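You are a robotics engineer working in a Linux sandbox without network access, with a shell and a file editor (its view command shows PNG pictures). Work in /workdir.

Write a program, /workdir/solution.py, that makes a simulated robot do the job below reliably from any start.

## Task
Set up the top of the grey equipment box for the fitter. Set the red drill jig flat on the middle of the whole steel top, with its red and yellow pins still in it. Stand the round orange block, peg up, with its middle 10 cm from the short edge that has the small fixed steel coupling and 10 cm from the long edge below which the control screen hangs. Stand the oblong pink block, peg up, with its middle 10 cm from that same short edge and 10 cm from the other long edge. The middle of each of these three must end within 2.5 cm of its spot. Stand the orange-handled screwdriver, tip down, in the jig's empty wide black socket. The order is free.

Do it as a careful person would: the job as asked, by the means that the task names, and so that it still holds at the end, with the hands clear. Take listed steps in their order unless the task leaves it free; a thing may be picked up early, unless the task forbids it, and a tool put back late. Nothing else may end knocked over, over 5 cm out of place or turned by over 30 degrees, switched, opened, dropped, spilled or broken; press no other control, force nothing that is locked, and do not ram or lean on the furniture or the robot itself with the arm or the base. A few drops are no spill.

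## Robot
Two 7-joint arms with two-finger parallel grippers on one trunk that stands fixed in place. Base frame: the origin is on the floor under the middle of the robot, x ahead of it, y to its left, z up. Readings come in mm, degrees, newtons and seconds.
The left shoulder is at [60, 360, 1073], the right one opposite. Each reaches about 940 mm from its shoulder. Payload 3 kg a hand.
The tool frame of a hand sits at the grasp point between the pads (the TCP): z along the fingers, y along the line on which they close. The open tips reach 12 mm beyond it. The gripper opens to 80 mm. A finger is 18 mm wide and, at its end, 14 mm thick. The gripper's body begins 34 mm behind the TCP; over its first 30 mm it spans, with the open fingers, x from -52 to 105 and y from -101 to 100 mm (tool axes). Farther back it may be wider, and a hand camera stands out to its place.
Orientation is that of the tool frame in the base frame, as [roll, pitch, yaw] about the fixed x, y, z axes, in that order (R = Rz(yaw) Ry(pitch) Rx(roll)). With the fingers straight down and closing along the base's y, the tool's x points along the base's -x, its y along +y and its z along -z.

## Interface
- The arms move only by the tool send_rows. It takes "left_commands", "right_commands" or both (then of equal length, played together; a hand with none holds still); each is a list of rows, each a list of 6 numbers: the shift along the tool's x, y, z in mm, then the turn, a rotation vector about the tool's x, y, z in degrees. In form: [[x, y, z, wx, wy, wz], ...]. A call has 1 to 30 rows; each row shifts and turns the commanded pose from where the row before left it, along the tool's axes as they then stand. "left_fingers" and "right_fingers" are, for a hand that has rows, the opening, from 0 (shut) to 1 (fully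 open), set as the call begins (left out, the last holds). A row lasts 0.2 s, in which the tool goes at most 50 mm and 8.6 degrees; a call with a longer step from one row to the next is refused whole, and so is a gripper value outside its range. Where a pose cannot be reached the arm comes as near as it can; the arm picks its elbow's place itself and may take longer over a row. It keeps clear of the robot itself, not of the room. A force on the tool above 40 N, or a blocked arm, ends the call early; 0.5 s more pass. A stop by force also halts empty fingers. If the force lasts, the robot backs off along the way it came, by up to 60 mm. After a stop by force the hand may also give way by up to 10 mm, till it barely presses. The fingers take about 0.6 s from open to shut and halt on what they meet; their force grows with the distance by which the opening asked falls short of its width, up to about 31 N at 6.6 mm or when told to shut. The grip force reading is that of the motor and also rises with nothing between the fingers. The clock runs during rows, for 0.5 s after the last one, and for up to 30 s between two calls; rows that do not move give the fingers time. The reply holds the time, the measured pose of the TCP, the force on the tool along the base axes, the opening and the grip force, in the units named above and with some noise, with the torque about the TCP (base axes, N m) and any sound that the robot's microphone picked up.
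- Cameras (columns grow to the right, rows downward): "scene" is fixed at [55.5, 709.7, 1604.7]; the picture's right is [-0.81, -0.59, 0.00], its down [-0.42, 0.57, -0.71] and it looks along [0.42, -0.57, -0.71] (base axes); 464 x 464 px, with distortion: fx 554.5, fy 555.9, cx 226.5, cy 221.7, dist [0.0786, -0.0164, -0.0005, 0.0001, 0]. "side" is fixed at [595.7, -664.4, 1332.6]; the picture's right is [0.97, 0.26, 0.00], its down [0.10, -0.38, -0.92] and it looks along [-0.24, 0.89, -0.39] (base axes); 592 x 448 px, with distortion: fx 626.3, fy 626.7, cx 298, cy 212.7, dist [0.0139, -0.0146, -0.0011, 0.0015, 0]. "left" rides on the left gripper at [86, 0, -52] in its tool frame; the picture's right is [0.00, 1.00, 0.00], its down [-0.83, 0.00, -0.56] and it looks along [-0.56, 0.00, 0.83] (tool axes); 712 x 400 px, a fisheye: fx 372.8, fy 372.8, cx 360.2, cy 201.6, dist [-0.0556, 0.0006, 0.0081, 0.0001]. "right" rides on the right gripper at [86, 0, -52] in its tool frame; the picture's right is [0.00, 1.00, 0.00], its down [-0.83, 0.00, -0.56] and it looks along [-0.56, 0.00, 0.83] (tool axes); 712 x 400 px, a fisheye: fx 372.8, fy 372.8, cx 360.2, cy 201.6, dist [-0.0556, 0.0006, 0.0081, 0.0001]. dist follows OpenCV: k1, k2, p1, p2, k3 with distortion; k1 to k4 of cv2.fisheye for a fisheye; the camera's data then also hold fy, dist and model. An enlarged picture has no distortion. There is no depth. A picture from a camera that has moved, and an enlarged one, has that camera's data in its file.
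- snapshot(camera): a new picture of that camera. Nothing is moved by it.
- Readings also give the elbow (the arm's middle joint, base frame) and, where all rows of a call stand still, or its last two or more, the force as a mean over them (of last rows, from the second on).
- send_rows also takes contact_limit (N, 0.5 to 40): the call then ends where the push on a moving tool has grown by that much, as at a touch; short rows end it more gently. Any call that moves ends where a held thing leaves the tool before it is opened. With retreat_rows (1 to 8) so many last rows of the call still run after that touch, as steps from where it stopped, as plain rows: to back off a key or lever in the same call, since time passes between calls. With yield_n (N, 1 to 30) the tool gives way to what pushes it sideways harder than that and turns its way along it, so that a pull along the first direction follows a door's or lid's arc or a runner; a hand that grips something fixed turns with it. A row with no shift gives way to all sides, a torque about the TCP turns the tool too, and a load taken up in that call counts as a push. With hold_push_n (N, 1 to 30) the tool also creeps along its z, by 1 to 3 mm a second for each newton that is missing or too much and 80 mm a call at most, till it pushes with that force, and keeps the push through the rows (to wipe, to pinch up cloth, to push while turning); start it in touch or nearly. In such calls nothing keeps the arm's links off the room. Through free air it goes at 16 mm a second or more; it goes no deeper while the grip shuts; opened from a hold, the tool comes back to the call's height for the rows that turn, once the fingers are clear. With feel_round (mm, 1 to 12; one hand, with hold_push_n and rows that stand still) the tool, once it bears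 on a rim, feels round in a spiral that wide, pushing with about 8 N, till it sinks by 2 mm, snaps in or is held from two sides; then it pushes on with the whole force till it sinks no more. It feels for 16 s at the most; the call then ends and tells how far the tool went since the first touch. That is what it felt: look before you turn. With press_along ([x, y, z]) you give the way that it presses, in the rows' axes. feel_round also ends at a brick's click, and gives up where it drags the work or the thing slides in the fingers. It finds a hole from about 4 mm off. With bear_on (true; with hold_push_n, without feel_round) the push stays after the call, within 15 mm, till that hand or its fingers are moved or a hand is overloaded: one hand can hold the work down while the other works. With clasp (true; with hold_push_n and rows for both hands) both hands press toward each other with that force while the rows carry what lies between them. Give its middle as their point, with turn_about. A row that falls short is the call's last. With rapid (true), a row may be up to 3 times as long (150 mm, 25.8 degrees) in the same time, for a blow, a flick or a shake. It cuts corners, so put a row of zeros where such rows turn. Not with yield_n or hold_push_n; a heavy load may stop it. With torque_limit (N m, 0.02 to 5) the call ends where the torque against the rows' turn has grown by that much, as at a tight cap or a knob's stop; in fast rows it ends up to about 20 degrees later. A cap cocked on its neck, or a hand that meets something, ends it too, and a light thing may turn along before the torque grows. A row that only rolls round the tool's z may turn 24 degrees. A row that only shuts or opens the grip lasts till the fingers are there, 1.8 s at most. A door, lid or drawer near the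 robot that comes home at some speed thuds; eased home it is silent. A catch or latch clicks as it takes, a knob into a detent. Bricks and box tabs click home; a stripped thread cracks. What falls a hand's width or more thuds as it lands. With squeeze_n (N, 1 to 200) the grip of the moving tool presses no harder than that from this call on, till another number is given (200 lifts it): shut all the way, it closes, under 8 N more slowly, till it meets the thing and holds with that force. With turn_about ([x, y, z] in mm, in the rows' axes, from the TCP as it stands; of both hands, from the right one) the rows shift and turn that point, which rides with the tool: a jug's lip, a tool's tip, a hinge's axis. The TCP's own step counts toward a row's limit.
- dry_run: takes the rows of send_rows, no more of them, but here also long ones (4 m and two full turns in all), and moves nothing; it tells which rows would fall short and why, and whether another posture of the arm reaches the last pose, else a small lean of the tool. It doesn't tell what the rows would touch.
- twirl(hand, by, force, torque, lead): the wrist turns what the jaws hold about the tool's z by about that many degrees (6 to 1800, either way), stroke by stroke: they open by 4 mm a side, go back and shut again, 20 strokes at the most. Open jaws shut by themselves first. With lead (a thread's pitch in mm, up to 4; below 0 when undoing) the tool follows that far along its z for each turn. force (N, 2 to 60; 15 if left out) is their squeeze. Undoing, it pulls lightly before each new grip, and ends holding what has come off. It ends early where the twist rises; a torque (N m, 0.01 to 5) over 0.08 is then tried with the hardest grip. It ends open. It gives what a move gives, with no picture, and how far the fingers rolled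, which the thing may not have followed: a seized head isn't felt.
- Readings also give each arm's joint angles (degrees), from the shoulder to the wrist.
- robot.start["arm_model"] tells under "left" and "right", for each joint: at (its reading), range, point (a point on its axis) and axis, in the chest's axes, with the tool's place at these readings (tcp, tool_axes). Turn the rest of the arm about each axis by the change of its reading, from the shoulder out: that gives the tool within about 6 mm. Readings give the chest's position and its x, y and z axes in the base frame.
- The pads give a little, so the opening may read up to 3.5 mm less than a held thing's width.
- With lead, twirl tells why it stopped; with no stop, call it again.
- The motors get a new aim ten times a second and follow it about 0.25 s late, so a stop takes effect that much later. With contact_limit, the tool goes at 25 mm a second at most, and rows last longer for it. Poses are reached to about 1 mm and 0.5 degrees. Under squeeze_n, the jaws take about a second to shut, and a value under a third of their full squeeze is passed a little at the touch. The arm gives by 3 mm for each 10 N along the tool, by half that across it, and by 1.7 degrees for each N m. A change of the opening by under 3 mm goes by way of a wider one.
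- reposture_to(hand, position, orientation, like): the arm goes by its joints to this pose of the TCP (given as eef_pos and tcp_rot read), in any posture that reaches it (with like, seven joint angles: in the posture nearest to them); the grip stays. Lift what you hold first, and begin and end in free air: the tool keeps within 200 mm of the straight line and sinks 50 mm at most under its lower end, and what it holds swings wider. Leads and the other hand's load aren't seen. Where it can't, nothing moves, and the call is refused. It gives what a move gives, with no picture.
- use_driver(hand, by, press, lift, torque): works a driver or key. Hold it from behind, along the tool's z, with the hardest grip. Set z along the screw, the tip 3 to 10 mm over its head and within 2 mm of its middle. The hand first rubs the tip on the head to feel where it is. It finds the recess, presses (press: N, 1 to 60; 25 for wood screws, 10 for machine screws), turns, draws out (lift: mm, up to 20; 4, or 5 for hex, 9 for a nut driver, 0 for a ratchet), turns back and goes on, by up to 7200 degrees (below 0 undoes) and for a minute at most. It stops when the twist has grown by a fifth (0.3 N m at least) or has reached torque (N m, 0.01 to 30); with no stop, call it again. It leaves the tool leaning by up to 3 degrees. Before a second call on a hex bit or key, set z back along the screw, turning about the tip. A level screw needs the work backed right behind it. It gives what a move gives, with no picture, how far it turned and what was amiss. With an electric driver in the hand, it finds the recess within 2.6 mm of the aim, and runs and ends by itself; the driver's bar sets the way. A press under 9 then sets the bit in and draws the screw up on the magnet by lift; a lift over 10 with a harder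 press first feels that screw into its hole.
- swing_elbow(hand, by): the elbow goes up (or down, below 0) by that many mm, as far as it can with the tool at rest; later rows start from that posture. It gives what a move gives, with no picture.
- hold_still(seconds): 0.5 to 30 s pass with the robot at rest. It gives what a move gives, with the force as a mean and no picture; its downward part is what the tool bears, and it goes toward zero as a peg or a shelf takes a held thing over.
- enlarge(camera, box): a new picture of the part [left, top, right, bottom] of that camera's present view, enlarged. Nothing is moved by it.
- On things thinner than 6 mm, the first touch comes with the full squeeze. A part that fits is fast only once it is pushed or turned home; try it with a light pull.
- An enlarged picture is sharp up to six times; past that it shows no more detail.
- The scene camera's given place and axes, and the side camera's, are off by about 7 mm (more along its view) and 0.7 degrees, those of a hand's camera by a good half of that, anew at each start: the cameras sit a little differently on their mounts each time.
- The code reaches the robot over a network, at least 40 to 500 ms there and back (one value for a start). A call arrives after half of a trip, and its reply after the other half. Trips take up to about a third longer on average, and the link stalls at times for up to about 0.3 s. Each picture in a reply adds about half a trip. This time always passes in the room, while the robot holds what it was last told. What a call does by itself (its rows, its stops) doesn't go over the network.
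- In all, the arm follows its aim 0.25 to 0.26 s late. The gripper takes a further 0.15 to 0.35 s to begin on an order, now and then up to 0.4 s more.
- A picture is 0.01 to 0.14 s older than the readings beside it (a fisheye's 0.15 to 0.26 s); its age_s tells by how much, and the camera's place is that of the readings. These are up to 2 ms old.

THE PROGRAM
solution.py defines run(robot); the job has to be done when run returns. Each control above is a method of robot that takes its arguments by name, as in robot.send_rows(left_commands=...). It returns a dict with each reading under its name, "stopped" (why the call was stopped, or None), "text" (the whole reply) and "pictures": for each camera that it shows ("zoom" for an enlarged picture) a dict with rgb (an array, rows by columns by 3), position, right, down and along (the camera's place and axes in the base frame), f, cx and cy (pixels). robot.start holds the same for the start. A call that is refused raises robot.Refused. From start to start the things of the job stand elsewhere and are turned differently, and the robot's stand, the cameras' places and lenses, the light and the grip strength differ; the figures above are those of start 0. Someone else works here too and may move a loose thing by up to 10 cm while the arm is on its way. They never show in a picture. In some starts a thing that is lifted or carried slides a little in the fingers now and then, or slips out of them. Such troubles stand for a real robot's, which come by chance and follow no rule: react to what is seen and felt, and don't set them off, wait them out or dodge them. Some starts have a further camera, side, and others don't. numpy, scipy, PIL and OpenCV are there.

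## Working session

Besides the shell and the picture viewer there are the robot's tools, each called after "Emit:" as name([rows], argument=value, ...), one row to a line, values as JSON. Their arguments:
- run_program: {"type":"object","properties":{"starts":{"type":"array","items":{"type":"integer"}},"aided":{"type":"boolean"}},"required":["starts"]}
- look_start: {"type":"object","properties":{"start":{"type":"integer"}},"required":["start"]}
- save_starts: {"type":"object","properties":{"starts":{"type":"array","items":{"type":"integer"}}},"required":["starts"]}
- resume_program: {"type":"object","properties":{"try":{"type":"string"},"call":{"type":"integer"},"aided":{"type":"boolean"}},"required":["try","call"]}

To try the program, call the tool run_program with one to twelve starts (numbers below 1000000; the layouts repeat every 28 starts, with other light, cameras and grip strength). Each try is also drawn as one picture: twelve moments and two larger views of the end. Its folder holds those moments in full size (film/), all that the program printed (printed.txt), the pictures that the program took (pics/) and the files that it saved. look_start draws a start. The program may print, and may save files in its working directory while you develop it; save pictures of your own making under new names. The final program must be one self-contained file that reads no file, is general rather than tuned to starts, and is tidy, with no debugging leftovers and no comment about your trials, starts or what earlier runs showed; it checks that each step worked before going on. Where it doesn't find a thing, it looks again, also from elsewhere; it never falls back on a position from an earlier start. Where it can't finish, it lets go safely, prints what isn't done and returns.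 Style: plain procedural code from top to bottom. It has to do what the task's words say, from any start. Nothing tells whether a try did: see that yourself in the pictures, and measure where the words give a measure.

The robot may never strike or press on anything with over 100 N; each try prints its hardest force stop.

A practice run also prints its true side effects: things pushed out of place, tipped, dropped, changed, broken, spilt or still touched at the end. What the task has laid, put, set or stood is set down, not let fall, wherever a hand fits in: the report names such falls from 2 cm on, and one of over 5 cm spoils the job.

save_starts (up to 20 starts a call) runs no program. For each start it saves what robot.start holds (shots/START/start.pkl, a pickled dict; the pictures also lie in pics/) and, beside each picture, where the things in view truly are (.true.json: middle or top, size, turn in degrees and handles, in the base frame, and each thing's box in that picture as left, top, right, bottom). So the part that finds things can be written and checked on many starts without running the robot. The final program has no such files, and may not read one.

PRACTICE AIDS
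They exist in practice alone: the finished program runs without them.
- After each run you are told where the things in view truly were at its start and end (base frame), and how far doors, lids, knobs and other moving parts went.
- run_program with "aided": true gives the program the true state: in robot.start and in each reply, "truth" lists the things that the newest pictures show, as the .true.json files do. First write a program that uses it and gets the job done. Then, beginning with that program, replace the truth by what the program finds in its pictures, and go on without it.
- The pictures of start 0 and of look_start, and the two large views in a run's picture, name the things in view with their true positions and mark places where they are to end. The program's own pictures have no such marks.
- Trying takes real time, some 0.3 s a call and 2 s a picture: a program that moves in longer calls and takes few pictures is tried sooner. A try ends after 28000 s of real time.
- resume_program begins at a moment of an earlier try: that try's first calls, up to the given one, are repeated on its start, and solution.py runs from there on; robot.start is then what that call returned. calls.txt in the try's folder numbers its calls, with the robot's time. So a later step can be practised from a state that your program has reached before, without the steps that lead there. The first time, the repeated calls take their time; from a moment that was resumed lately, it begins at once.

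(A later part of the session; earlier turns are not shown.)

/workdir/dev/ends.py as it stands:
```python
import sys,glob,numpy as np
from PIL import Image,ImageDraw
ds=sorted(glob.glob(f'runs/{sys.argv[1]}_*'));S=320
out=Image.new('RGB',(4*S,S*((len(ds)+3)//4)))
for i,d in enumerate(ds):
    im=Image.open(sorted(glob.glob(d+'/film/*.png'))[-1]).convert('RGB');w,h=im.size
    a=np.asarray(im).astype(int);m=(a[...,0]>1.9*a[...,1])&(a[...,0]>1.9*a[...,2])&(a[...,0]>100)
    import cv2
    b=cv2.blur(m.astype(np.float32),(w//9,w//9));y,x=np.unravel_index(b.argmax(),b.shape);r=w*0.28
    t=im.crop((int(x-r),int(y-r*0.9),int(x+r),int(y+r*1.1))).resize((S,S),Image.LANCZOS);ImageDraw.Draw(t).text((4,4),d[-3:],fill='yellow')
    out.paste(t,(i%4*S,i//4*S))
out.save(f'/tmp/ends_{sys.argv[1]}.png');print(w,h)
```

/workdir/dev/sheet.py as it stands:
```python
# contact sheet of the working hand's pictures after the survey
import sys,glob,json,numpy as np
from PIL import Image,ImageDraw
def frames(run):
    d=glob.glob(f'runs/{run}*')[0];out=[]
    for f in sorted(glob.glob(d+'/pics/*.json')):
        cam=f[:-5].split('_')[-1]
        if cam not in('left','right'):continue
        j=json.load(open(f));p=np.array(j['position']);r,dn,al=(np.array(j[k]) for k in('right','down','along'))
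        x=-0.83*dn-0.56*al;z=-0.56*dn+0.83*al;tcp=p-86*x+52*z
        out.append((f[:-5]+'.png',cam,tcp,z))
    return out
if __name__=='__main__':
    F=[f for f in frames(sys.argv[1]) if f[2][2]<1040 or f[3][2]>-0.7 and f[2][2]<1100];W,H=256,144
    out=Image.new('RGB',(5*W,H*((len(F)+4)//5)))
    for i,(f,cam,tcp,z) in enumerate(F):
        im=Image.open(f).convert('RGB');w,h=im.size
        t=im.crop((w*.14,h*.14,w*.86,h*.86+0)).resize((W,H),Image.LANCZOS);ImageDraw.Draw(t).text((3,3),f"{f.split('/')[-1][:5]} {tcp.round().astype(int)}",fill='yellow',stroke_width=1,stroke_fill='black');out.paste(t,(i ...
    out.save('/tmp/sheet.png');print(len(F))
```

View /tmp/ends_032.png

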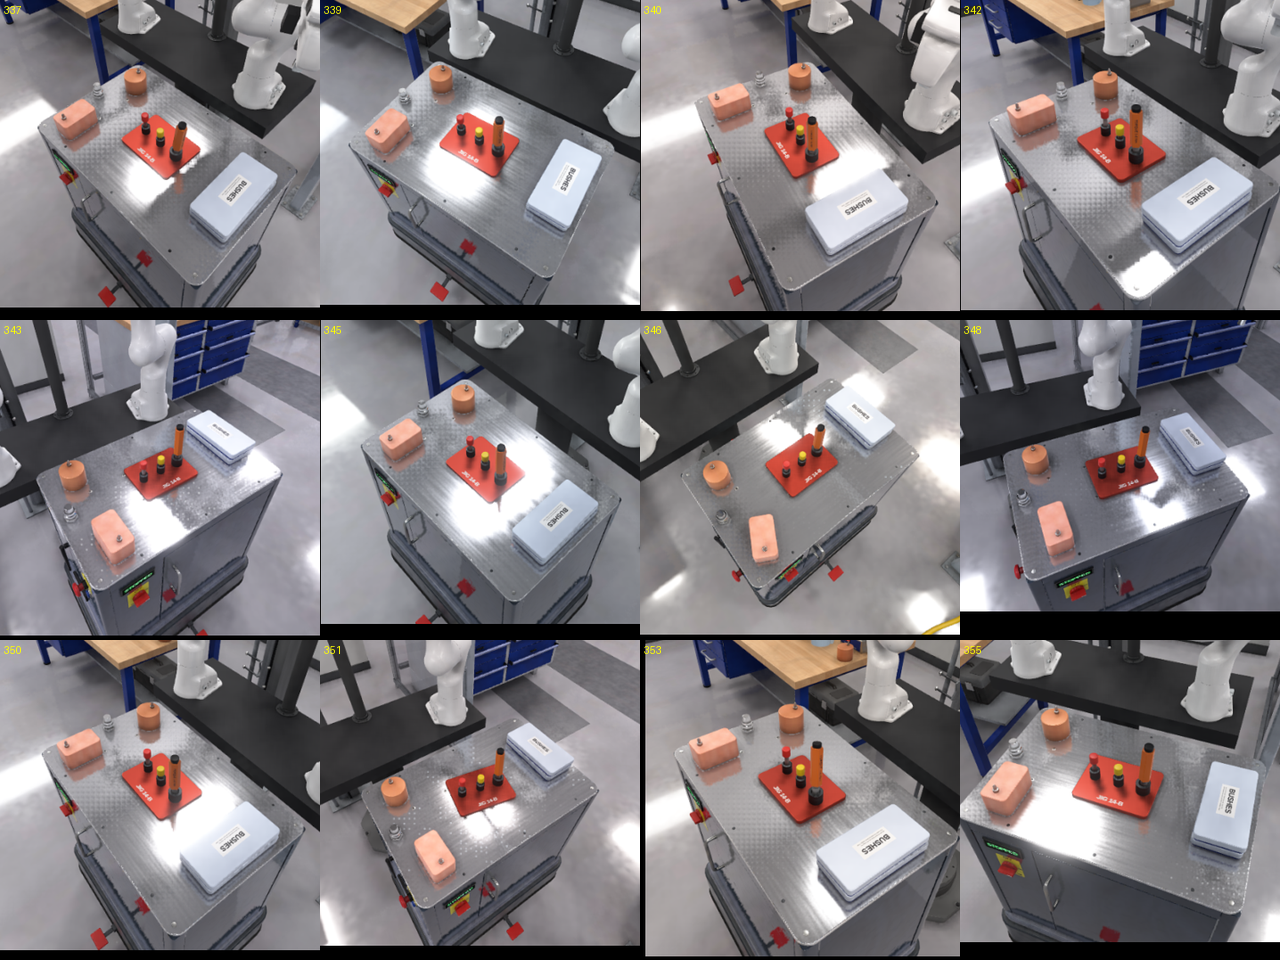

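```bash
cd /workdir; python - <<'E'
import sys;sys.path.insert(0,'dev')
from sheet import frames
from PIL import Image,ImageDraw
F=[f for f in frames('032_start337') if 205<int(f[0].split('/')[-1][:3])<372 and f[1]=='left']
F+=[f for f in frames('032_start342') if 165<int(f[0].split('/')[-1][:3])<202 and f[1]=='left']
W,H=300,169
o=Image.new('RGB',(5*W,((len(F)+4)//5)*H))
for i,(n,c,t,z) in enumerate(F):
    im=Image.open(n).convert('RGB').resize((W,H));ImageDraw.Draw(im).text((3,3),n.split('/')[1][-3:]+' '+n.split('/')[-1][:3]+f' {t.round().astype(int)}',fill='yellow',stroke_width=1,stroke_fill='black');o.paste(im,(i%5*W,i//5*H))
o.save('/tmp/a.png');print(len(F))
E
```

```text
19
```

View /tmp/a.png

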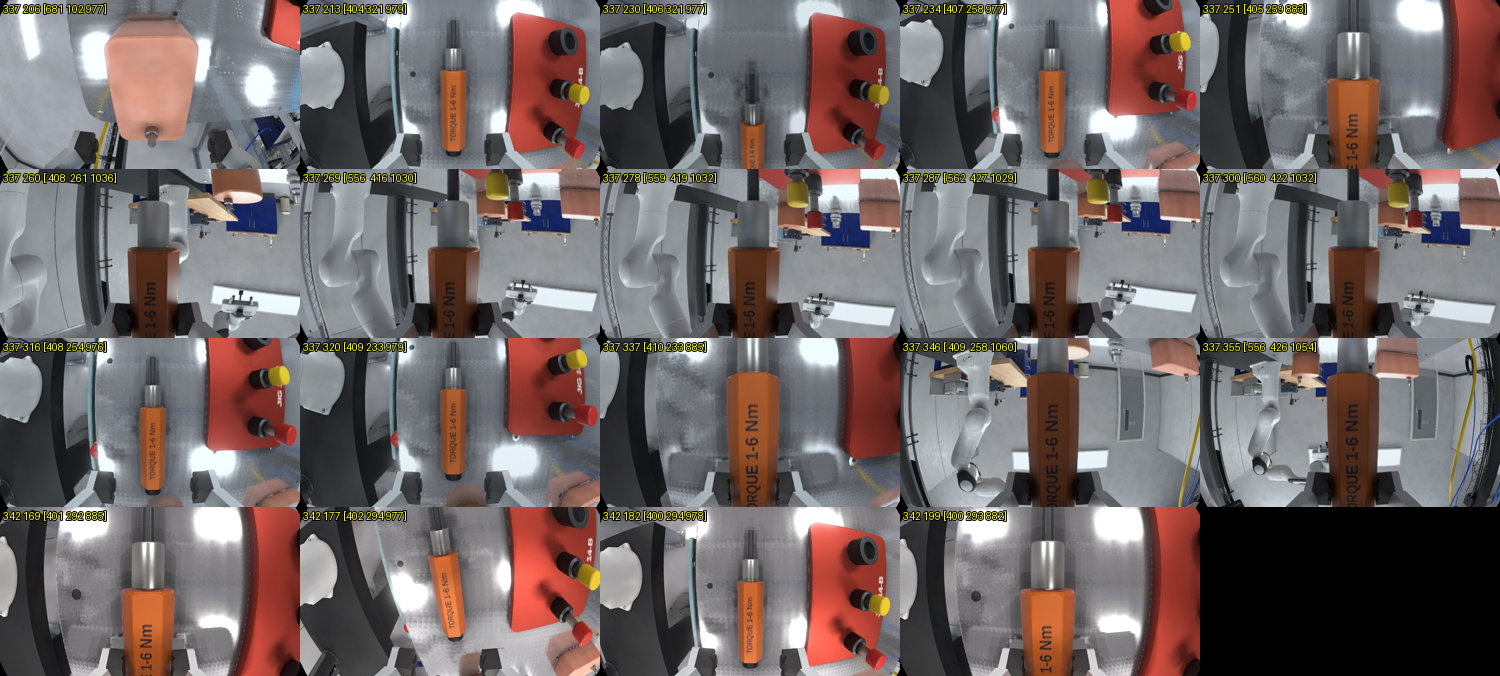

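Emit:
run_program(starts=[364,375,380,382,384,385,386,387,388,389,390,391], aided=false)

```text
start 364: the program ran to its end; ended at 352 s after 168 calls; force stops 0; side effects: none; picture: runs/033_start364/film.png
truly, at the start (base frame, mm): drill jig middle [369.0, 110.0, 887.0], turned 180.0 degrees; equipment box top top [479.0, 210.0, 866.0], turned 180.0 degrees; round locating nest middle [653.0, -110.0, 907.0], turned 180.0 degrees; oblong locating nest middle [314.0, -115.0, 907.0], turned -179.0 degrees; torque driver middle [629.0, 160.0, 879.0], turned 180.0 degrees; jig's bush socket top [369.0, 45.0, 867.0], turned 180.0 degrees; sealed kit pack middle [488.0, -105.0, 906.0], turned -179.0 degrees; coupling dust cap middle [484.0, 465.0, 909.0], turned 180.0 degrees; sealed kit pack middle [490.0, -105.0, 879.0], turned 180.0 degrees; red locating pin middle [369.0, 175.0, 919.0], turned 180.0 degrees; yellow locating pin middle [369.0, 110.0, 911.0], turned 180.0 degrees; pendant power switch middle [723.0, 100.0, 795.0], turned to 90.0 degrees (shut 0.0, open 90.0); emergency stop button middle [346.0, 526.0, 749.0], slid to 0.0 (shut 0.0, open 6.0)
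truly, at the end (base frame, mm): drill jig middle [479.0, 160.0, 887.0], turned 180.0 degrees; equipment box top top [479.0, 210.0, 866.0], turned 180.0 degrees; round locating nest middle [606.0, 401.0, 907.0], turned 179.0 degrees; oblong locating nest middle [354.0, 403.0, 907.0], turned 121.0 degrees; torque driver middle [478.0, 93.0, 951.0], turned 180.0 degrees; jig's bush socket top [479.0, 95.0, 867.0], turned 180.0 degrees; coupling dust cap middle [484.0, 465.0, 909.0], turned 180.0 degrees
truly, parts that move: pendant power switch turns from 0 (shut) to 90 (open) degrees: 90 at the start, 90 to 90 on the way, 90 at the end; emergency stop button slides from 0 (shut) to 6 (open) mm: 0 at the start, 0 to 0 on the way, 0 at the end; pendant stop button slides from 0 (shut) to 5 (open) mm: 0 at the start, 0 to 0 on the way, 0 at the end; antenna turns from 0 (shut) to 180 (open) degrees: 0 at the start, 0 to 0 on the way, 0 at the end; blue reset button slides from 0 (shut) to 3 (open) mm: -0 at the start, -0 to -0 on the way, -0 at the end
Done: all four things are in their places.

start 375: the program ran to its end; ended at 314 s after 207 calls; force stops 0; side effects: none; picture: runs/033_start375/film.png
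truly, at the start (base frame, mm): drill jig middle [588.0, 140.0, 887.0], turned 0.0 degrees; equipment box top top [478.0, 40.0, 866.0], turned 0.0 degrees; round locating nest middle [304.0, 360.0, 907.0], turned 0.0 degrees; oblong locating nest middle [643.0, 365.0, 907.0], turned 1.0 degrees; torque driver middle [328.0, 90.0, 879.0], turned 0.0 degrees; jig's bush socket top [588.0, 205.0, 867.0], turned 0.0 degrees; sealed kit pack middle [469.0, 355.0, 906.0], turned 1.0 degrees; sealed kit pack middle [467.0, 355.0, 879.0], turned 0.0 degrees; coupling dust cap middle [474.0, -215.0, 909.0], turned 0.0 degrees; yellow locating pin middle [588.0, 140.0, 911.0], turned 0.0 degrees; red locating pin middle [588.0, 75.0, 919.0], turned 0.0 degrees
truly, at the end (base frame, mm): drill jig middle [480.0, 95.0, 887.0], turned 0.0 degrees; equipment box top top [478.0, 40.0, 866.0], turned 0.0 degrees; round locating nest middle [351.0, -149.0, 907.0], turned 0.0 degrees; oblong locating nest middle [603.0, -149.0, 907.0], turned 1.0 degrees; torque driver middle [479.0, 161.0, 951.0], turned 80.0 degrees; jig's bush socket top [480.0, 160.0, 867.0], turned 0.0 degrees; coupling dust cap middle [474.0, -215.0, 909.0], turned 0.0 degrees; sealed kit pack middle [469.0, 355.0, 906.0], turned 1.0 degrees; sealed kit pack middle [467.0, 355.0, 879.0], turned 0.0 degrees
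truly, parts that move: pendant power switch turns from 0 (shut) to 90 (open) degrees: 90 at the start, 90 to 90 on the way, 90 at the end; pendant stop button slides from 0 (shut) to 5 (open) mm: 0 at the start, 0 to 0 on the way, 0 at the end; antenna turns from 0 (shut) to 180 (open) degrees: 0 at the start, 0 to 0 on the way, 0 at the end; emergency stop button slides from 0 (shut) to 6 (open) mm: 0 at the start, 0 to 0 on the way, 0 at the end; equipment box isolator turns from 0 (shut) to 90 (open) degrees: 90 at the start, 90 to 90 on the way, 90 at the end; equipment box door turns from 0 (shut) to 110 (open) degrees: 0 at the start, 0 to 0 on the way, 0 at the end
Done: all four things are in their places.

start 380: the program ran to its end; ended at 272 s after 172 calls; force stops 0; side effects: none; picture: runs/033_start380/film.png
truly, at the start (base frame, mm): drill jig middle [714.0, 276.0, 887.0], turned 0.0 degrees; equipment box top top [604.0, 176.0, 866.0], turned 0.0 degrees; round locating nest middle [430.0, 496.0, 907.0], turned 0.0 degrees; oblong locating nest middle [769.0, 501.0, 907.0], turned 1.0 degrees; torque driver middle [454.0, 226.0, 879.0], turned 0.0 degrees; jig's bush socket top [714.0, 341.0, 867.0], turned 0.0 degrees; coupling dust cap middle [600.0, -79.0, 909.0], turned 0.0 degrees; sealed kit pack middle [595.0, 491.0, 906.0], turned 1.0 degrees; sealed kit pack middle [593.0, 491.0, 879.0], turned 0.0 degrees; red locating pin middle [714.0, 211.0, 919.0], turned 0.0 degrees; yellow locating pin middle [714.0, 276.0, 911.0], turned 0.0 degrees; pendant power switch middle [361.0, 286.0, 795.0], turned to 90.0 degrees (shut 0.0, open 90.0); pendant stop button middle [361.0, 106.0, 803.0], slid to 0.0 (shut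 0.0, open 5.0)
truly, at the end (base frame, mm): drill jig middle [604.0, 226.0, 887.0], turned 0.0 degrees; equipment box top top [604.0, 176.0, 866.0], turned 0.0 degrees; round locating nest middle [478.0, -16.0, 907.0], turned 0.0 degrees; oblong locating nest middle [728.0, -18.0, 907.0], turned 1.0 degrees; torque driver middle [604.0, 297.0, 951.0], turned 0.0 degrees; jig's bush socket top [604.0, 291.0, 867.0], turned 0.0 degrees; sealed kit pack middle [595.0, 491.0, 906.0], turned 1.0 degrees; sealed kit pack middle [593.0, 491.0, 879.0], turned 0.0 degrees
truly, parts that move: pendant power switch turns from 0 (shut) to 90 (open) degrees: 90 at the start, 90 to 90 on the way, 90 at the end; pendant stop button slides from 0 (shut) to 5 (open) mm: 0 at the start, 0 to 0 on the way, 0 at the end; equipment box isolator turns from 0 (shut) to 90 (open) degrees: 90 at the start, 90 to 90 on the way, 90 at the end; emergency stop button slides from 0 (shut) to 6 (open) mm: 0 at the start, 0 to 0 on the way, 0 at the end; antenna turns from 0 (shut) to 180 (open) degrees: 0 at the start, 0 to 0 on the way, 0 at the end; blue reset button slides from 0 (shut) to 3 (open) mm: -0 at the start, -0 to -0 on the way, -0 at the end; equipment box door turns from 0 (shut) to 110 (open) degrees: 0 at the start, 0 to 0 on the way, 0 at the end
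Done: all four things are in their places.

start 382: the program ran to its end; ended at 333 s after 215 calls; force stops 0; side effects: none; picture: runs/033_start382/film.png
truly, at the start (base frame, mm): drill jig middle [799.0, 140.0, 887.0], turned 0.0 degrees; equipment box top top [689.0, 40.0, 866.0], turned 0.0 degrees; round locating nest middle [515.0, 360.0, 907.0], turned 0.0 degrees; oblong locating nest middle [854.0, 365.0, 907.0], turned 1.0 degrees; torque driver middle [539.0, 90.0, 879.0], turned 0.0 degrees; jig's bush socket top [799.0, 205.0, 867.0], turned 0.0 degrees; coupling dust cap middle [685.0, -215.0, 909.0], turned 0.0 degrees; sealed kit pack middle [680.0, 355.0, 906.0], turned 1.0 degrees; red locating pin middle [799.0, 75.0, 919.0], turned 0.0 degrees; sealed kit pack middle [678.0, 355.0, 879.0], turned 0.0 degrees; yellow locating pin middle [799.0, 140.0, 911.0], turned 0.0 degrees; pendant power switch middle [446.0, 150.0, 795.0], turned to 90.0 degrees (shut 0.0, open 90.0); pendant stop button middle [446.0, -30.0, 803.0], slid to 0.0 (shut 0.0, open 5.0)
truly, at the end (base frame, mm): drill jig middle [689.0, 92.0, 887.0], turned 0.0 degrees; equipment box top top [689.0, 40.0, 866.0], turned 0.0 degrees; round locating nest middle [564.0, -152.0, 907.0], turned 0.0 degrees; oblong locating nest middle [812.0, -152.0, 907.0], turned -29.0 degrees; torque driver middle [690.0, 156.0, 951.0], turned 0.0 degrees; jig's bush socket top [689.0, 157.0, 867.0], turned 0.0 degrees
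truly, parts that move: pendant power switch turns from 0 (shut) to 90 (open) degrees: 90 at the start, 90 to 90 on the way, 90 at the end; pendant stop button slides from 0 (shut) to 5 (open) mm: 0 at the start, 0 to 0 on the way, 0 at the end; antenna turns from 0 (shut) to 180 (open) degrees: 0 at the start, 0 to 0 on the way, 0 at the end; emergency stop button slides from 0 (shut) to 6 (open) mm: 0 at the start, 0 to 0 on the way, 0 at the end; blue reset button slides from 0 (shut) to 3 (open) mm: -0 at the start, -0 to -0 on the way, -0 at the end; equipment box isolator turns from 0 (shut) to 90 (open) degrees: 90 at the start, 90 to 90 on the way, 90 at the end; equipment box door turns from 0 (shut) to 110 (open) degrees: 0 at the start, 0 to 0 on the way, 0 at the end
Done: all four things are in their places.

start 384: the program ran to its end; ended at 363 s after 247 calls; force stops 0; side effects: none; picture: runs/033_start384/film.png
truly, at the start (base frame, mm): drill jig middle [821.0, 140.0, 887.0], turned 0.0 degrees; equipment box top top [711.0, 40.0, 866.0], turned 0.0 degrees; round locating nest middle [537.0, 360.0, 907.0], turned 0.0 degrees; oblong locating nest middle [876.0, 365.0, 907.0], turned 1.0 degrees; torque driver middle [561.0, 90.0, 879.0], turned 0.0 degrees; jig's bush socket top [821.0, 205.0, 867.0], turned 0.0 degrees; coupling dust cap middle [707.0, -215.0, 909.0], turned 0.0 degrees; sealed kit pack middle [702.0, 355.0, 906.0], turned 1.0 degrees; sealed kit pack middle [700.0, 355.0, 879.0], turned 0.0 degrees; pendant power switch middle [468.0, 150.0, 795.0], turned to 90.0 degrees (shut 0.0, open 90.0); pendant stop button middle [468.0, -30.0, 803.0], slid to 0.0 (shut 0.0, open 5.0); red locating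 pin middle [821.0, 75.0, 919.0], turned 0.0 degrees; yellow locating pin middle [821.0, 140.0, 911.0], turned 0.0 degrees
truly, at the end (base frame, mm): drill jig middle [709.0, 94.0, 887.0], turned -3.0 degrees; equipment box top top [711.0, 40.0, 866.0], turned 0.0 degrees; round locating nest middle [586.0, -151.0, 907.0], turned 0.0 degrees; oblong locating nest middle [836.0, -152.0, 907.0], turned -3.0 degrees; torque driver middle [715.0, 159.0, 951.0], turned -3.0 degrees; jig's bush socket top [713.0, 159.0, 867.0], turned -3.0 degrees
truly, parts that move: pendant power switch turns from 0 (shut) to 90 (open) degrees: 90 at the start, 90 to 90 on the way, 90 at the end; pendant stop button slides from 0 (shut) to 5 (open) mm: 0 at the start, 0 to 0 on the way, 0 at the end; equipment box isolator turns from 0 (shut) to 90 (open) degrees: 90 at the start, 90 to 90 on the way, 90 at the end; emergency stop button slides from 0 (shut) to 6 (open) mm: 0 at the start, 0 to 0 on the way, 0 at the end; antenna turns from 0 (shut) to 180 (open) degrees: 0 at the start, 0 to 0 on the way, 0 at the end; equipment box door turns from 0 (shut) to 110 (open) degrees: 0 at the start, 0 to 0 on the way, 0 at the end
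Done: all four things are in their places.

start 385: the program ran to its end; ended at 368 s after 200 calls; force stops 0; side effects: none; picture: runs/033_start385/film.png
truly, at the start (base frame, mm): drill jig middle [614.0, -27.0, 887.0], turned 0.0 degrees; equipment box top top [504.0, -127.0, 866.0], turned 0.0 degrees; round locating nest middle [330.0, 193.0, 907.0], turned 0.0 degrees; oblong locating nest middle [669.0, 198.0, 907.0], turned 1.0 degrees; torque driver middle [354.0, -77.0, 879.0], turned 0.0 degrees; jig's bush socket top [614.0, 38.0, 867.0], turned 0.0 degrees; coupling dust cap middle [500.0, -382.0, 909.0], turned 0.0 degrees; sealed kit pack middle [495.0, 188.0, 906.0], turned 1.0 degrees; red locating pin middle [614.0, -92.0, 919.0], turned 0.0 degrees; sealed kit pack middle [493.0, 188.0, 879.0], turned 0.0 degrees; yellow locating pin middle [614.0, -27.0, 911.0], turned 0.0 degrees; pendant stop button middle [261.0, -197.0, 803.0], slid to 0.0 (shut 0.0, open 5.0)
truly, at the end (base frame, mm): drill jig middle [506.0, -73.0, 887.0], turned 0.0 degrees; equipment box top top [504.0, -127.0, 866.0], turned 0.0 degrees; round locating nest middle [379.0, -317.0, 907.0], turned 0.0 degrees; oblong locating nest middle [631.0, -318.0, 907.0], turned 1.0 degrees; torque driver middle [506.0, -9.0, 951.0], turned 0.0 degrees; jig's bush socket top [506.0, -8.0, 867.0], turned 0.0 degrees; coupling dust cap middle [500.0, -382.0, 909.0], turned 0.0 degrees; sealed kit pack middle [495.0, 188.0, 906.0], turned 1.0 degrees; sealed kit pack middle [493.0, 188.0, 879.0], turned 0.0 degrees
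truly, parts that move: pendant stop button slides from 0 (shut) to 5 (open) mm: 0 at the start, 0 to 0 on the way, 0 at the end; pendant power switch turns from 0 (shut) to 90 (open) degrees: 90 at the start, 90 to 90 on the way, 90 at the end; equipment box isolator turns from 0 (shut) to 90 (open) degrees: 90 at the start, 90 to 90 on the way, 90 at the end; equipment box door turns from 0 (shut) to 110 (open) degrees: 0 at the start, 0 to 0 on the way, 0 at the end; antenna turns from 0 (shut) to 180 (open) degrees: 0 at the start, 0 to 0 on the way, 0 at the end
Done: all four things are in their places.

start 386: the program ran to its end; ended at 300 s after 186 calls; force stops 0; side effects: none; picture: runs/033_start386/film.png
truly, at the start (base frame, mm): drill jig middle [694.0, 140.0, 887.0], turned 0.0 degrees; equipment box top top [584.0, 40.0, 866.0], turned 0.0 degrees; round locating nest middle [410.0, 360.0, 907.0], turned 0.0 degrees; oblong locating nest middle [749.0, 365.0, 907.0], turned 1.0 degrees; torque driver middle [434.0, 90.0, 879.0], turned 0.0 degrees; jig's bush socket top [694.0, 205.0, 867.0], turned 0.0 degrees; sealed kit pack middle [575.0, 355.0, 906.0], turned 1.0 degrees; sealed kit pack middle [573.0, 355.0, 879.0], turned 0.0 degrees; coupling dust cap middle [580.0, -215.0, 909.0], turned 0.0 degrees; red locating pin middle [694.0, 75.0, 919.0], turned 0.0 degrees; yellow locating pin middle [694.0, 140.0, 911.0], turned 0.0 degrees; pendant power switch middle [341.0, 150.0, 795.0], turned to 90.0 degrees (shut 0.0, open 90.0)
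truly, at the end (base frame, mm): drill jig middle [585.0, 89.0, 887.0], turned 0.0 degrees; equipment box top top [584.0, 40.0, 866.0], turned 0.0 degrees; round locating nest middle [459.0, -155.0, 907.0], turned 4.0 degrees; oblong locating nest middle [708.0, -155.0, 907.0], turned -29.0 degrees; torque driver middle [584.0, 158.0, 951.0], turned -42.0 degrees; jig's bush socket top [584.0, 154.0, 867.0], turned 0.0 degrees; coupling dust cap middle [580.0, -215.0, 909.0], turned 0.0 degrees; sealed kit pack middle [575.0, 355.0, 906.0], turned 1.0 degrees
truly, parts that move: pendant power switch turns from 0 (shut) to 90 (open) degrees: 90 at the start, 90 to 90 on the way, 90 at the end; pendant stop button slides from 0 (shut) to 5 (open) mm: 0 at the start, 0 to 0 on the way, 0 at the end; antenna turns from 0 (shut) to 180 (open) degrees: 0 at the start, 0 to 0 on the way, 0 at the end; emergency stop button slides from 0 (shut) to 6 (open) mm: 0 at the start, 0 to 0 on the way, 0 at the end; blue reset button slides from 0 (shut) to 3 (open) mm: -0 at the start, -0 to -0 on the way, -0 at the end; equipment box isolator turns from 0 (shut) to 90 (open) degrees: 90 at the start, 90 to 90 on the way, 90 at the end; equipment box door turns from 0 (shut) to 110 (open) degrees: 0 at the start, 0 to 0 on the way, 0 at the end
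Done: all four things are in their places.

start 387: the program ran to its end; ended at 382 s after 196 calls; force stops 0; side effects: none; picture: runs/033_start387/film.png
truly, at the start (base frame, mm): drill jig middle [862.0, 140.0, 887.0], turned 0.0 degrees; equipment box top top [752.0, 40.0, 866.0], turned 0.0 degrees; round locating nest middle [578.0, 360.0, 907.0], turned 0.0 degrees; oblong locating nest middle [917.0, 365.0, 907.0], turned 1.0 degrees; torque driver middle [602.0, 90.0, 879.0], turned 0.0 degrees; jig's bush socket top [862.0, 205.0, 867.0], turned 0.0 degrees; coupling dust cap middle [748.0, -215.0, 909.0], turned 0.0 degrees; sealed kit pack middle [743.0, 355.0, 906.0], turned 1.0 degrees; pendant power switch middle [509.0, 150.0, 795.0], turned to 90.0 degrees (shut 0.0, open 90.0); sealed kit pack middle [741.0, 355.0, 879.0], turned 0.0 degrees; red locating pin middle [862.0, 75.0, 919.0], turned 0.0 degrees; pendant stop button middle [509.0, -30.0, 803.0], slid to 0.0 (shut 0.0, open 5.0); yellow locating pin middle [862.0, 140.0, 911.0], turned 0.0 degrees
truly, at the end (base frame, mm): drill jig middle [753.0, 92.0, 887.0], turned -4.0 degrees; equipment box top top [752.0, 40.0, 866.0], turned 0.0 degrees; round locating nest middle [627.0, -152.0, 907.0], turned 0.0 degrees; oblong locating nest middle [878.0, -152.0, 907.0], turned 1.0 degrees; torque driver middle [757.0, 155.0, 951.0], turned 0.0 degrees; jig's bush socket top [757.0, 157.0, 867.0], turned -4.0 degrees
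truly, parts that move: pendant power switch turns from 0 (shut) to 90 (open) degrees: 90 at the start, 90 to 90 on the way, 90 at the end; pendant stop button slides from 0 (shut) to 5 (open) mm: 0 at the start, 0 to 0 on the way, 0 at the end; equipment box isolator turns from 0 (shut) to 90 (open) degrees: 90 at the start, 90 to 90 on the way, 90 at the end; antenna turns from 0 (shut) to 180 (open) degrees: 0 at the start, 0 to 0 on the way, 0 at the end; emergency stop button slides from 0 (shut) to 6 (open) mm: 0 at the start, 0 to 0 on the way, 0 at the end; equipment box door turns from 0 (shut) to 110 (open) degrees: 0 at the start, 0 to 0 on the way, 0 at the end
Done: all four things are in their places.

start 388: the program ran to its end; ended at 298 s after 165 calls; force stops 0; side effects: none; picture: runs/033_start388/film.png
truly, at the start (base frame, mm): drill jig middle [664.0, 366.0, 887.0], turned 0.0 degrees; equipment box top top [554.0, 266.0, 866.0], turned 0.0 degrees; round locating nest middle [380.0, 586.0, 907.0], turned 0.0 degrees; oblong locating nest middle [719.0, 591.0, 907.0], turned 1.0 degrees; torque driver middle [404.0, 316.0, 879.0], turned 0.0 degrees; jig's bush socket top [664.0, 431.0, 867.0], turned 0.0 degrees; coupling dust cap middle [550.0, 11.0, 909.0], turned 0.0 degrees; sealed kit pack middle [545.0, 581.0, 906.0], turned 1.0 degrees; red locating pin middle [664.0, 301.0, 919.0], turned 0.0 degrees; sealed kit pack middle [543.0, 581.0, 879.0], turned 0.0 degrees; yellow locating pin middle [664.0, 366.0, 911.0], turned 0.0 degrees; pendant power switch middle [311.0, 376.0, 795.0], turned to 90.0 degrees (shut 0.0, open 90.0); pendant stop button middle [311.0, 196.0, 803.0], slid to 0.0 (shut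 0.0, open 5.0); antenna middle [553.0, -41.0, 700.0], turned to 0.0 degrees (shut 0.0, open 180.0)
truly, at the end (base frame, mm): drill jig middle [553.0, 320.0, 887.0], turned 0.0 degrees; equipment box top top [554.0, 266.0, 866.0], turned 0.0 degrees; round locating nest middle [429.0, 74.0, 907.0], turned 1.0 degrees; oblong locating nest middle [679.0, 74.0, 907.0], turned 1.0 degrees; torque driver middle [551.0, 385.0, 951.0], turned -40.0 degrees; jig's bush socket top [553.0, 385.0, 867.0], turned 0.0 degrees; sealed kit pack middle [545.0, 581.0, 906.0], turned 1.0 degrees; sealed kit pack middle [543.0, 581.0, 879.0], turned 0.0 degrees
truly, parts that move: pendant power switch turns from 0 (shut) to 90 (open) degrees: 90 at the start, 90 to 90 on the way, 90 at the end; pendant stop button slides from 0 (shut) to 5 (open) mm: 0 at the start, 0 to 0 on the way, 0 at the end; antenna turns from 0 (shut) to 180 (open) degrees: 0 at the start, 0 to 0 on the way, 0 at the end; equipment box isolator turns from 0 (shut) to 90 (open) degrees: 90 at the start, 90 to 90 on the way, 90 at the end; emergency stop button slides from 0 (shut) to 6 (open) mm: 0 at the start, 0 to 0 on the way, 0 at the end; blue reset button slides from 0 (shut) to 3 (open) mm: -0 at the start, -0 to -0 on the way, -0 at the end; equipment box door turns from 0 (shut) to 110 (open) degrees: 0 at the start, 0 to 0 on the way, 0 at the end
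Done: all four things are in their places.

start 389: the program ran to its end; ended at 345 s after 200 calls; force stops 1, the hardest at 40 N; side effects: none; picture: runs/033_start389/film.png
truly, at the start (base frame, mm): drill jig middle [617.0, 140.0, 887.0], turned 0.0 degrees; equipment box top top [507.0, 40.0, 866.0], turned 0.0 degrees; round locating nest middle [333.0, 360.0, 907.0], turned 0.0 degrees; oblong locating nest middle [672.0, 365.0, 907.0], turned 1.0 degrees; torque driver middle [357.0, 90.0, 879.0], turned 0.0 degrees; jig's bush socket top [617.0, 205.0, 867.0], turned 0.0 degrees; sealed kit pack middle [498.0, 355.0, 906.0], turned 1.0 degrees; coupling dust cap middle [503.0, -215.0, 909.0], turned 0.0 degrees; red locating pin middle [617.0, 75.0, 919.0], turned 0.0 degrees; sealed kit pack middle [496.0, 355.0, 879.0], turned 0.0 degrees; yellow locating pin middle [617.0, 140.0, 911.0], turned 0.0 degrees
truly, at the end (base frame, mm): drill jig middle [509.0, 94.0, 887.0], turned 0.0 degrees; equipment box top top [507.0, 40.0, 866.0], turned 0.0 degrees; round locating nest middle [383.0, -152.0, 907.0], turned 0.0 degrees; oblong locating nest middle [631.0, -153.0, 907.0], turned -1.0 degrees; torque driver middle [510.0, 156.0, 951.0], turned -40.0 degrees; jig's bush socket top [510.0, 159.0, 867.0], turned 0.0 degrees; coupling dust cap middle [503.0, -215.0, 909.0], turned 0.0 degrees; sealed kit pack middle [498.0, 355.0, 906.0], turned 1.0 degrees; sealed kit pack middle [496.0, 355.0, 879.0], turned 0.0 degrees
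truly, parts that move: pendant power switch turns from 0 (shut) to 90 (open) degrees: 90 at the start, 90 to 90 on the way, 90 at the end; pendant stop button slides from 0 (shut) to 5 (open) mm: 0 at the start, 0 to 0 on the way, 0 at the end; emergency stop button slides from 0 (shut) to 6 (open) mm: 0 at the start, 0 to 0 on the way, 0 at the end; equipment box isolator turns from 0 (shut) to 90 (open) degrees: 90 at the start, 90 to 90 on the way, 90 at the end; equipment box door turns from 0 (shut) to 110 (open) degrees: 0 at the start, 0 to 0 on the way, 0 at the end; antenna turns from 0 (shut) to 180 (open) degrees: 0 at the start, 0 to 0 on the way, 0 at the end; blue reset button slides from 0 (shut) to 3 (open) mm: -0 at the start, -0 to -0 on the way, -0 at the end
Done: all four things are in their places.

start 390: the program ran to its end; ended at 272 s after 172 calls; force stops 0; side effects: none; picture: runs/033_start390/film.png
truly, at the start (base frame, mm): drill jig middle [664.0, 78.0, 887.0], turned 0.0 degrees; equipment box top top [554.0, -22.0, 866.0], turned 0.0 degrees; round locating nest middle [380.0, 298.0, 907.0], turned 0.0 degrees; oblong locating nest middle [719.0, 303.0, 907.0], turned 1.0 degrees; torque driver middle [404.0, 28.0, 879.0], turned 0.0 degrees; jig's bush socket top [664.0, 143.0, 867.0], turned 0.0 degrees; sealed kit pack middle [545.0, 293.0, 906.0], turned 1.0 degrees; coupling dust cap middle [550.0, -277.0, 909.0], turned 0.0 degrees; sealed kit pack middle [543.0, 293.0, 879.0], turned 0.0 degrees; red locating pin middle [664.0, 13.0, 919.0], turned 0.0 degrees; yellow locating pin middle [664.0, 78.0, 911.0], turned 0.0 degrees; emergency stop button middle [687.0, -339.0, 749.0], slid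 to 0.0 (shut 0.0, open 6.0); pendant power switch middle [311.0, 88.0, 795.0], turned to 90.0 degrees (shut 0.0, open 90.0)
truly, at the end (base frame, mm): drill jig middle [555.0, 28.0, 887.0], turned 0.0 degrees; equipment box top top [554.0, -22.0, 866.0], turned 0.0 degrees; round locating nest middle [430.0, -215.0, 907.0], turned 1.0 degrees; oblong locating nest middle [681.0, -216.0, 907.0], turned -29.0 degrees; torque driver middle [542.0, 96.0, 949.0], turned -51.0 degrees; jig's bush socket top [555.0, 93.0, 867.0], turned 0.0 degrees; coupling dust cap middle [550.0, -277.0, 909.0], turned 0.0 degrees; sealed kit pack middle [545.0, 293.0, 906.0], turned 1.0 degrees; sealed kit pack middle [543.0, 293.0, 879.0], turned 0.0 degrees
truly, parts that move: emergency stop button slides from 0 (shut) to 6 (open) mm: 0 at the start, 0 to 0 on the way, 0 at the end; pendant power switch turns from 0 (shut) to 90 (open) degrees: 90 at the start, 90 to 90 on the way, 90 at the end; pendant stop button slides from 0 (shut) to 5 (open) mm: 0 at the start, 0 to 0 on the way, 0 at the end; equipment box isolator turns from 0 (shut) to 90 (open) degrees: 90 at the start, 90 to 90 on the way, 90 at the end; equipment box door turns from 0 (shut) to 110 (open) degrees: 0 at the start, 0 to 0 on the way, 0 at the end; antenna turns from 0 (shut) to 180 (open) degrees: 0 at the start, 0 to 0 on the way, 0 at the end; blue reset button slides from 0 (shut) to 3 (open) mm: -0 at the start, -0 to -0 on the way, -0 at the end
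Done: all four things are in their places.

start 391: the program ran to its end; ended at 284 s after 170 calls; force stops 0; side effects: none; picture: runs/033_start391/film.png
truly, at the start (base frame, mm): drill jig middle [664.0, 328.0, 887.0], turned 0.0 degrees; equipment box top top [554.0, 228.0, 866.0], turned 0.0 degrees; round locating nest middle [380.0, 548.0, 907.0], turned 0.0 degrees; oblong locating nest middle [719.0, 553.0, 907.0], turned 1.0 degrees; torque driver middle [404.0, 278.0, 879.0], turned 0.0 degrees; jig's bush socket top [664.0, 393.0, 867.0], turned 0.0 degrees; coupling dust cap middle [550.0, -27.0, 909.0], turned 0.0 degrees; sealed kit pack middle [545.0, 543.0, 906.0], turned 1.0 degrees; sealed kit pack middle [543.0, 543.0, 879.0], turned 0.0 degrees; yellow locating pin middle [664.0, 328.0, 911.0], turned 0.0 degrees; red locating pin middle [664.0, 263.0, 919.0], turned 0.0 degrees; pendant stop button middle [311.0, 158.0, 803.0], slid to 0.0 (shut 0.0, open 5.0)
truly, at the end (base frame, mm): drill jig middle [553.0, 280.0, 887.0], turned 0.0 degrees; equipment box top top [554.0, 228.0, 866.0], turned 0.0 degrees; round locating nest middle [429.0, 35.0, 907.0], turned 0.0 degrees; oblong locating nest middle [679.0, 36.0, 907.0], turned 2.0 degrees; torque driver middle [555.0, 343.0, 951.0], turned -40.0 degrees; jig's bush socket top [554.0, 345.0, 867.0], turned 0.0 degrees; sealed kit pack middle [545.0, 543.0, 906.0], turned 1.0 degrees; sealed kit pack middle [543.0, 543.0, 879.0], turned 0.0 degrees
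truly, parts that move: pendant stop button slides from 0 (shut) to 5 (open) mm: 0 at the start, 0 to 0 on the way, 0 at the end; pendant power switch turns from 0 (shut) to 90 (open) degrees: 90 at the start, 90 to 90 on the way, 90 at the end; emergency stop button slides from 0 (shut) to 6 (open) mm: 0 at the start, 0 to 0 on the way, 0 at the end; antenna turns from 0 (shut) to 180 (open) degrees: 0 at the start, 0 to 0 on the way, 0 at the end; equipment box isolator turns from 0 (shut) to 90 (open) degrees: 90 at the start, 90 to 90 on the way, 90 at the end; blue reset button slides from 0 (shut) to 3 (open) mm: -0 at the start, -0 to -0 on the way, -0 at the end; equipment box door turns from 0 (shut) to 110 (open) degrees: 0 at the start, 0 to 0 on the way, 0 at the end
Done: all four things are in their places.
```

```bash
cd /workdir; cmp solution.py /tmp/clean_v5.py && echo same; export OMP_NUM_THREADS=1 OPENBLAS_NUM_THREADS=1; python dev/ends.py 033; ls runs/033_start389 runs/033_start389/film; cat runs/033_start389/printed.txt; cat runs/033_start389/calls.txt | head -150
```

```text
same
640 400
runs/033_start389:
calls.txt
film
film.png
pics
printed.txt
solution.py

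runs/033_start389/film:
00_0s.png
01_23s.png
02_43s.png
03_84s.png
04_103s.png
05_146s.png
06_163s.png
07_195s.png
08_236s.png
09_290s.png
10_314s.png
11_345s.png
Done: all four things are in their places.
1 3.2 s reposture_to
2 7.0 s reposture_to
3 8.2 s hold_still
4 8.4 s snapshot
5 8.7 s snapshot
6 9.1 s snapshot
7 9.4 s snapshot
8 22.5 s reposture_to
9 23.7 s hold_still
10 23.9 s snapshot
11 26.0 s reposture_to
12 27.2 s hold_still
13 27.4 s snapshot
14 30.2 s reposture_to
15 31.4 s hold_still
16 31.6 s snapshot
17 34.5 s reposture_to
18 35.7 s hold_still
19 35.9 s snapshot
20 39.4 s reposture_to
21 42.9 s reposture_to
22 44.1 s hold_still
23 44.4 s snapshot
24 48.1 s reposture_to
25 49.4 s hold_still
26 49.5 s snapshot
27 52.9 s reposture_to
28 54.1 s hold_still
29 54.3 s snapshot
30 57.0 s reposture_to
31 58.2 s hold_still
32 58.4 s snapshot
33 83.6 s reposture_to
34 88.7 s reposture_to
35 90.1 s send_rows
36 91.3 s hold_still
37 91.6 s snapshot
38 91.9 s snapshot
39 93.1 s send_rows
40 94.0 s send_rows
41 94.9 s send_rows
42 96.8 s send_rows
43 97.7 s send_rows
44 98.6 s send_rows
45 99.5 s send_rows
46 102.8 s send_rows
47 104.4 s send_rows
48 105.7 s hold_still
49 105.8 s snapshot
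50 107.1 s send_rows
51 127.8 s send_rows
52 131.8 s send_rows
53 133.9 s send_rows
54 135.1 s send_rows
55 136.6 s send_rows
56 137.5 s send_rows
57 138.7 s hold_still
58 138.9 s snapshot
59 139.2 s snapshot
60 141.5 s send_rows
61 145.6 s reposture_to
62 148.7 s reposture_to
63 150.1 s send_rows
64 151.3 s hold_still
65 151.5 s snapshot
66 151.8 s snapshot
67 152.9 s send_rows
68 153.8 s send_rows
69 154.7 s send_rows
70 157.2 s send_rows
71 158.1 s send_rows
72 159.1 s send_rows
73 160.0 s send_rows
74 163.3 s send_rows
75 165.1 s send_rows
76 166.3 s hold_still
77 166.5 s snapshot
78 167.8 s send_rows
79 173.9 s send_rows
80 175.9 s send_rows
81 177.4 s send_rows
82 178.3 s send_rows
83 179.6 s hold_still
84 179.8 s snapshot
85 180.1 s snapshot
86 182.3 s send_rows
87 184.6 s reposture_to
88 186.0 s send_rows
89 187.2 s hold_still
90 187.4 s snapshot
91 187.7 s snapshot
92 189.6 s send_rows
93 190.5 s send_rows
94 191.4 s send_rows
95 193.7 s send_rows
96 194.6 s send_rows
97 195.5 s send_rows
98 196.5 s send_rows
99 199.8 s send_rows
100 201.6 s send_rows
101 202.8 s hold_still
102 203.0 s snapshot
103 204.2 s send_rows
104 206.2 s send_rows
105 207.1 s send_rows
106 208.5 s send_rows
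107 209.6 s send_rows
108 211.1 s send_rows
109 212.0 s send_rows
110 213.2 s hold_still
111 213.4 s snapshot
112 213.8 s snapshot
113 215.9 s send_rows
114 221.1 s reposture_to
115 222.5 s send_rows
116 223.7 s hold_still
117 223.9 s snapshot
118 224.2 s snapshot
119 225.4 s send_rows
120 226.3 s send_rows
121 227.2 s send_rows
122 229.5 s send_rows
123 230.4 s send_rows
124 231.3 s send_rows
125 232.2 s send_rows
126 235.6 s send_rows
127 237.4 s send_rows
128 238.6 s hold_still
129 238.8 s snapshot
130 240.0 s send_rows
131 259.8 s send_rows
132 262.4 s send_rows
133 264.6 s send_rows
134 265.9 s send_rows
135 267.4 s send_rows
136 268.5 s send_rows
137 269.7 s hold_still
138 269.9 s snapshot
139 270.2 s snapshot
140 275.1 s send_rows
141 278.4 s reposture_to
142 279.8 s send_rows
143 281.0 s hold_still
144 281.2 s snapshot
145 281.5 s snapshot
146 282.7 s send_rows
147 283.6 s send_rows
148 284.5 s send_rows
149 288.0 s send_rows
150 288.9 s send_rows
```

```bash
cd /workdir; cat dev/sheet.py; cat dev/ends.py
```

```text
# contact sheet of the working hand's pictures after the survey
import sys,glob,json,numpy as np
from PIL import Image,ImageDraw
def frames(run):
    d=glob.glob(f'runs/{run}*')[0];out=[]
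    for f in sorted(glob.glob(d+'/pics/*.json')):
        cam=f[:-5].split('_')[-1]
        if cam not in('left','right'):continue
        j=json.load(open(f));p=np.array(j['position']);r,dn,al=(np.array(j[k]) for k in('right','down','along'))
        x=-0.83*dn-0.56*al;z=-0.56*dn+0.83*al;tcp=p-86*x+52*z
        out.append((f[:-5]+'.png',cam,tcp,z))
    return out
if __name__=='__main__':
    F=[f for f in frames(sys.argv[1]) if f[2][2]<1040 or f[3][2]>-0.7 and f[2][2]<1100];W,H=256,144
    out=Image.new('RGB',(5*W,H*((len(F)+4)//5)))
    for i,(f,cam,tcp,z) in enumerate(F):
        im=Image.open(f).convert('RGB');w,h=im.size
        t=im.crop((w*.14,h*.14,w*.86,h*.86+0)).resize((W,H),Image.LANCZOS);ImageDraw.Draw(t).text((3,3),f"{f.split('/')[-1][:5]} {tcp.round().astype(int)}",fill='yellow',stroke_width=1,stroke_fill='black');out.paste(t,(i%5*W,i//5*H))
    out.save('/tmp/sheet.png');print(len(F))
import sys,glob,numpy as np
from PIL import Image,ImageDraw
ds=sorted(glob.glob(f'runs/{sys.argv[1]}_*'));S=320
out=Image.new('RGB',(4*S,S*((len(ds)+3)//4)))
for i,d in enumerate(ds):
    im=Image.open(sorted(glob.glob(d+'/film/*.png'))[-1]).convert('RGB');w,h=im.size
    a=np.asarray(im).astype(int);m=(a[...,0]>1.9*a[...,1])&(a[...,0]>1.9*a[...,2])&(a[...,0]>100)
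    import cv2
    b=cv2.blur(m.astype(np.float32),(w//9,w//9));y,x=np.unravel_index(b.argmax(),b.shape);r=w*0.28
    t=im.crop((int(x-r),int(y-r*0.9),int(x+r),int(y+r*1.1))).resize((S,S),Image.LANCZOS);ImageDraw.Draw(t).text((4,4),d[-3:],fill='yellow')
    out.paste(t,(i%4*S,i//4*S))
out.save(f'/tmp/ends_{sys.argv[1]}.png');print(w,h)
```

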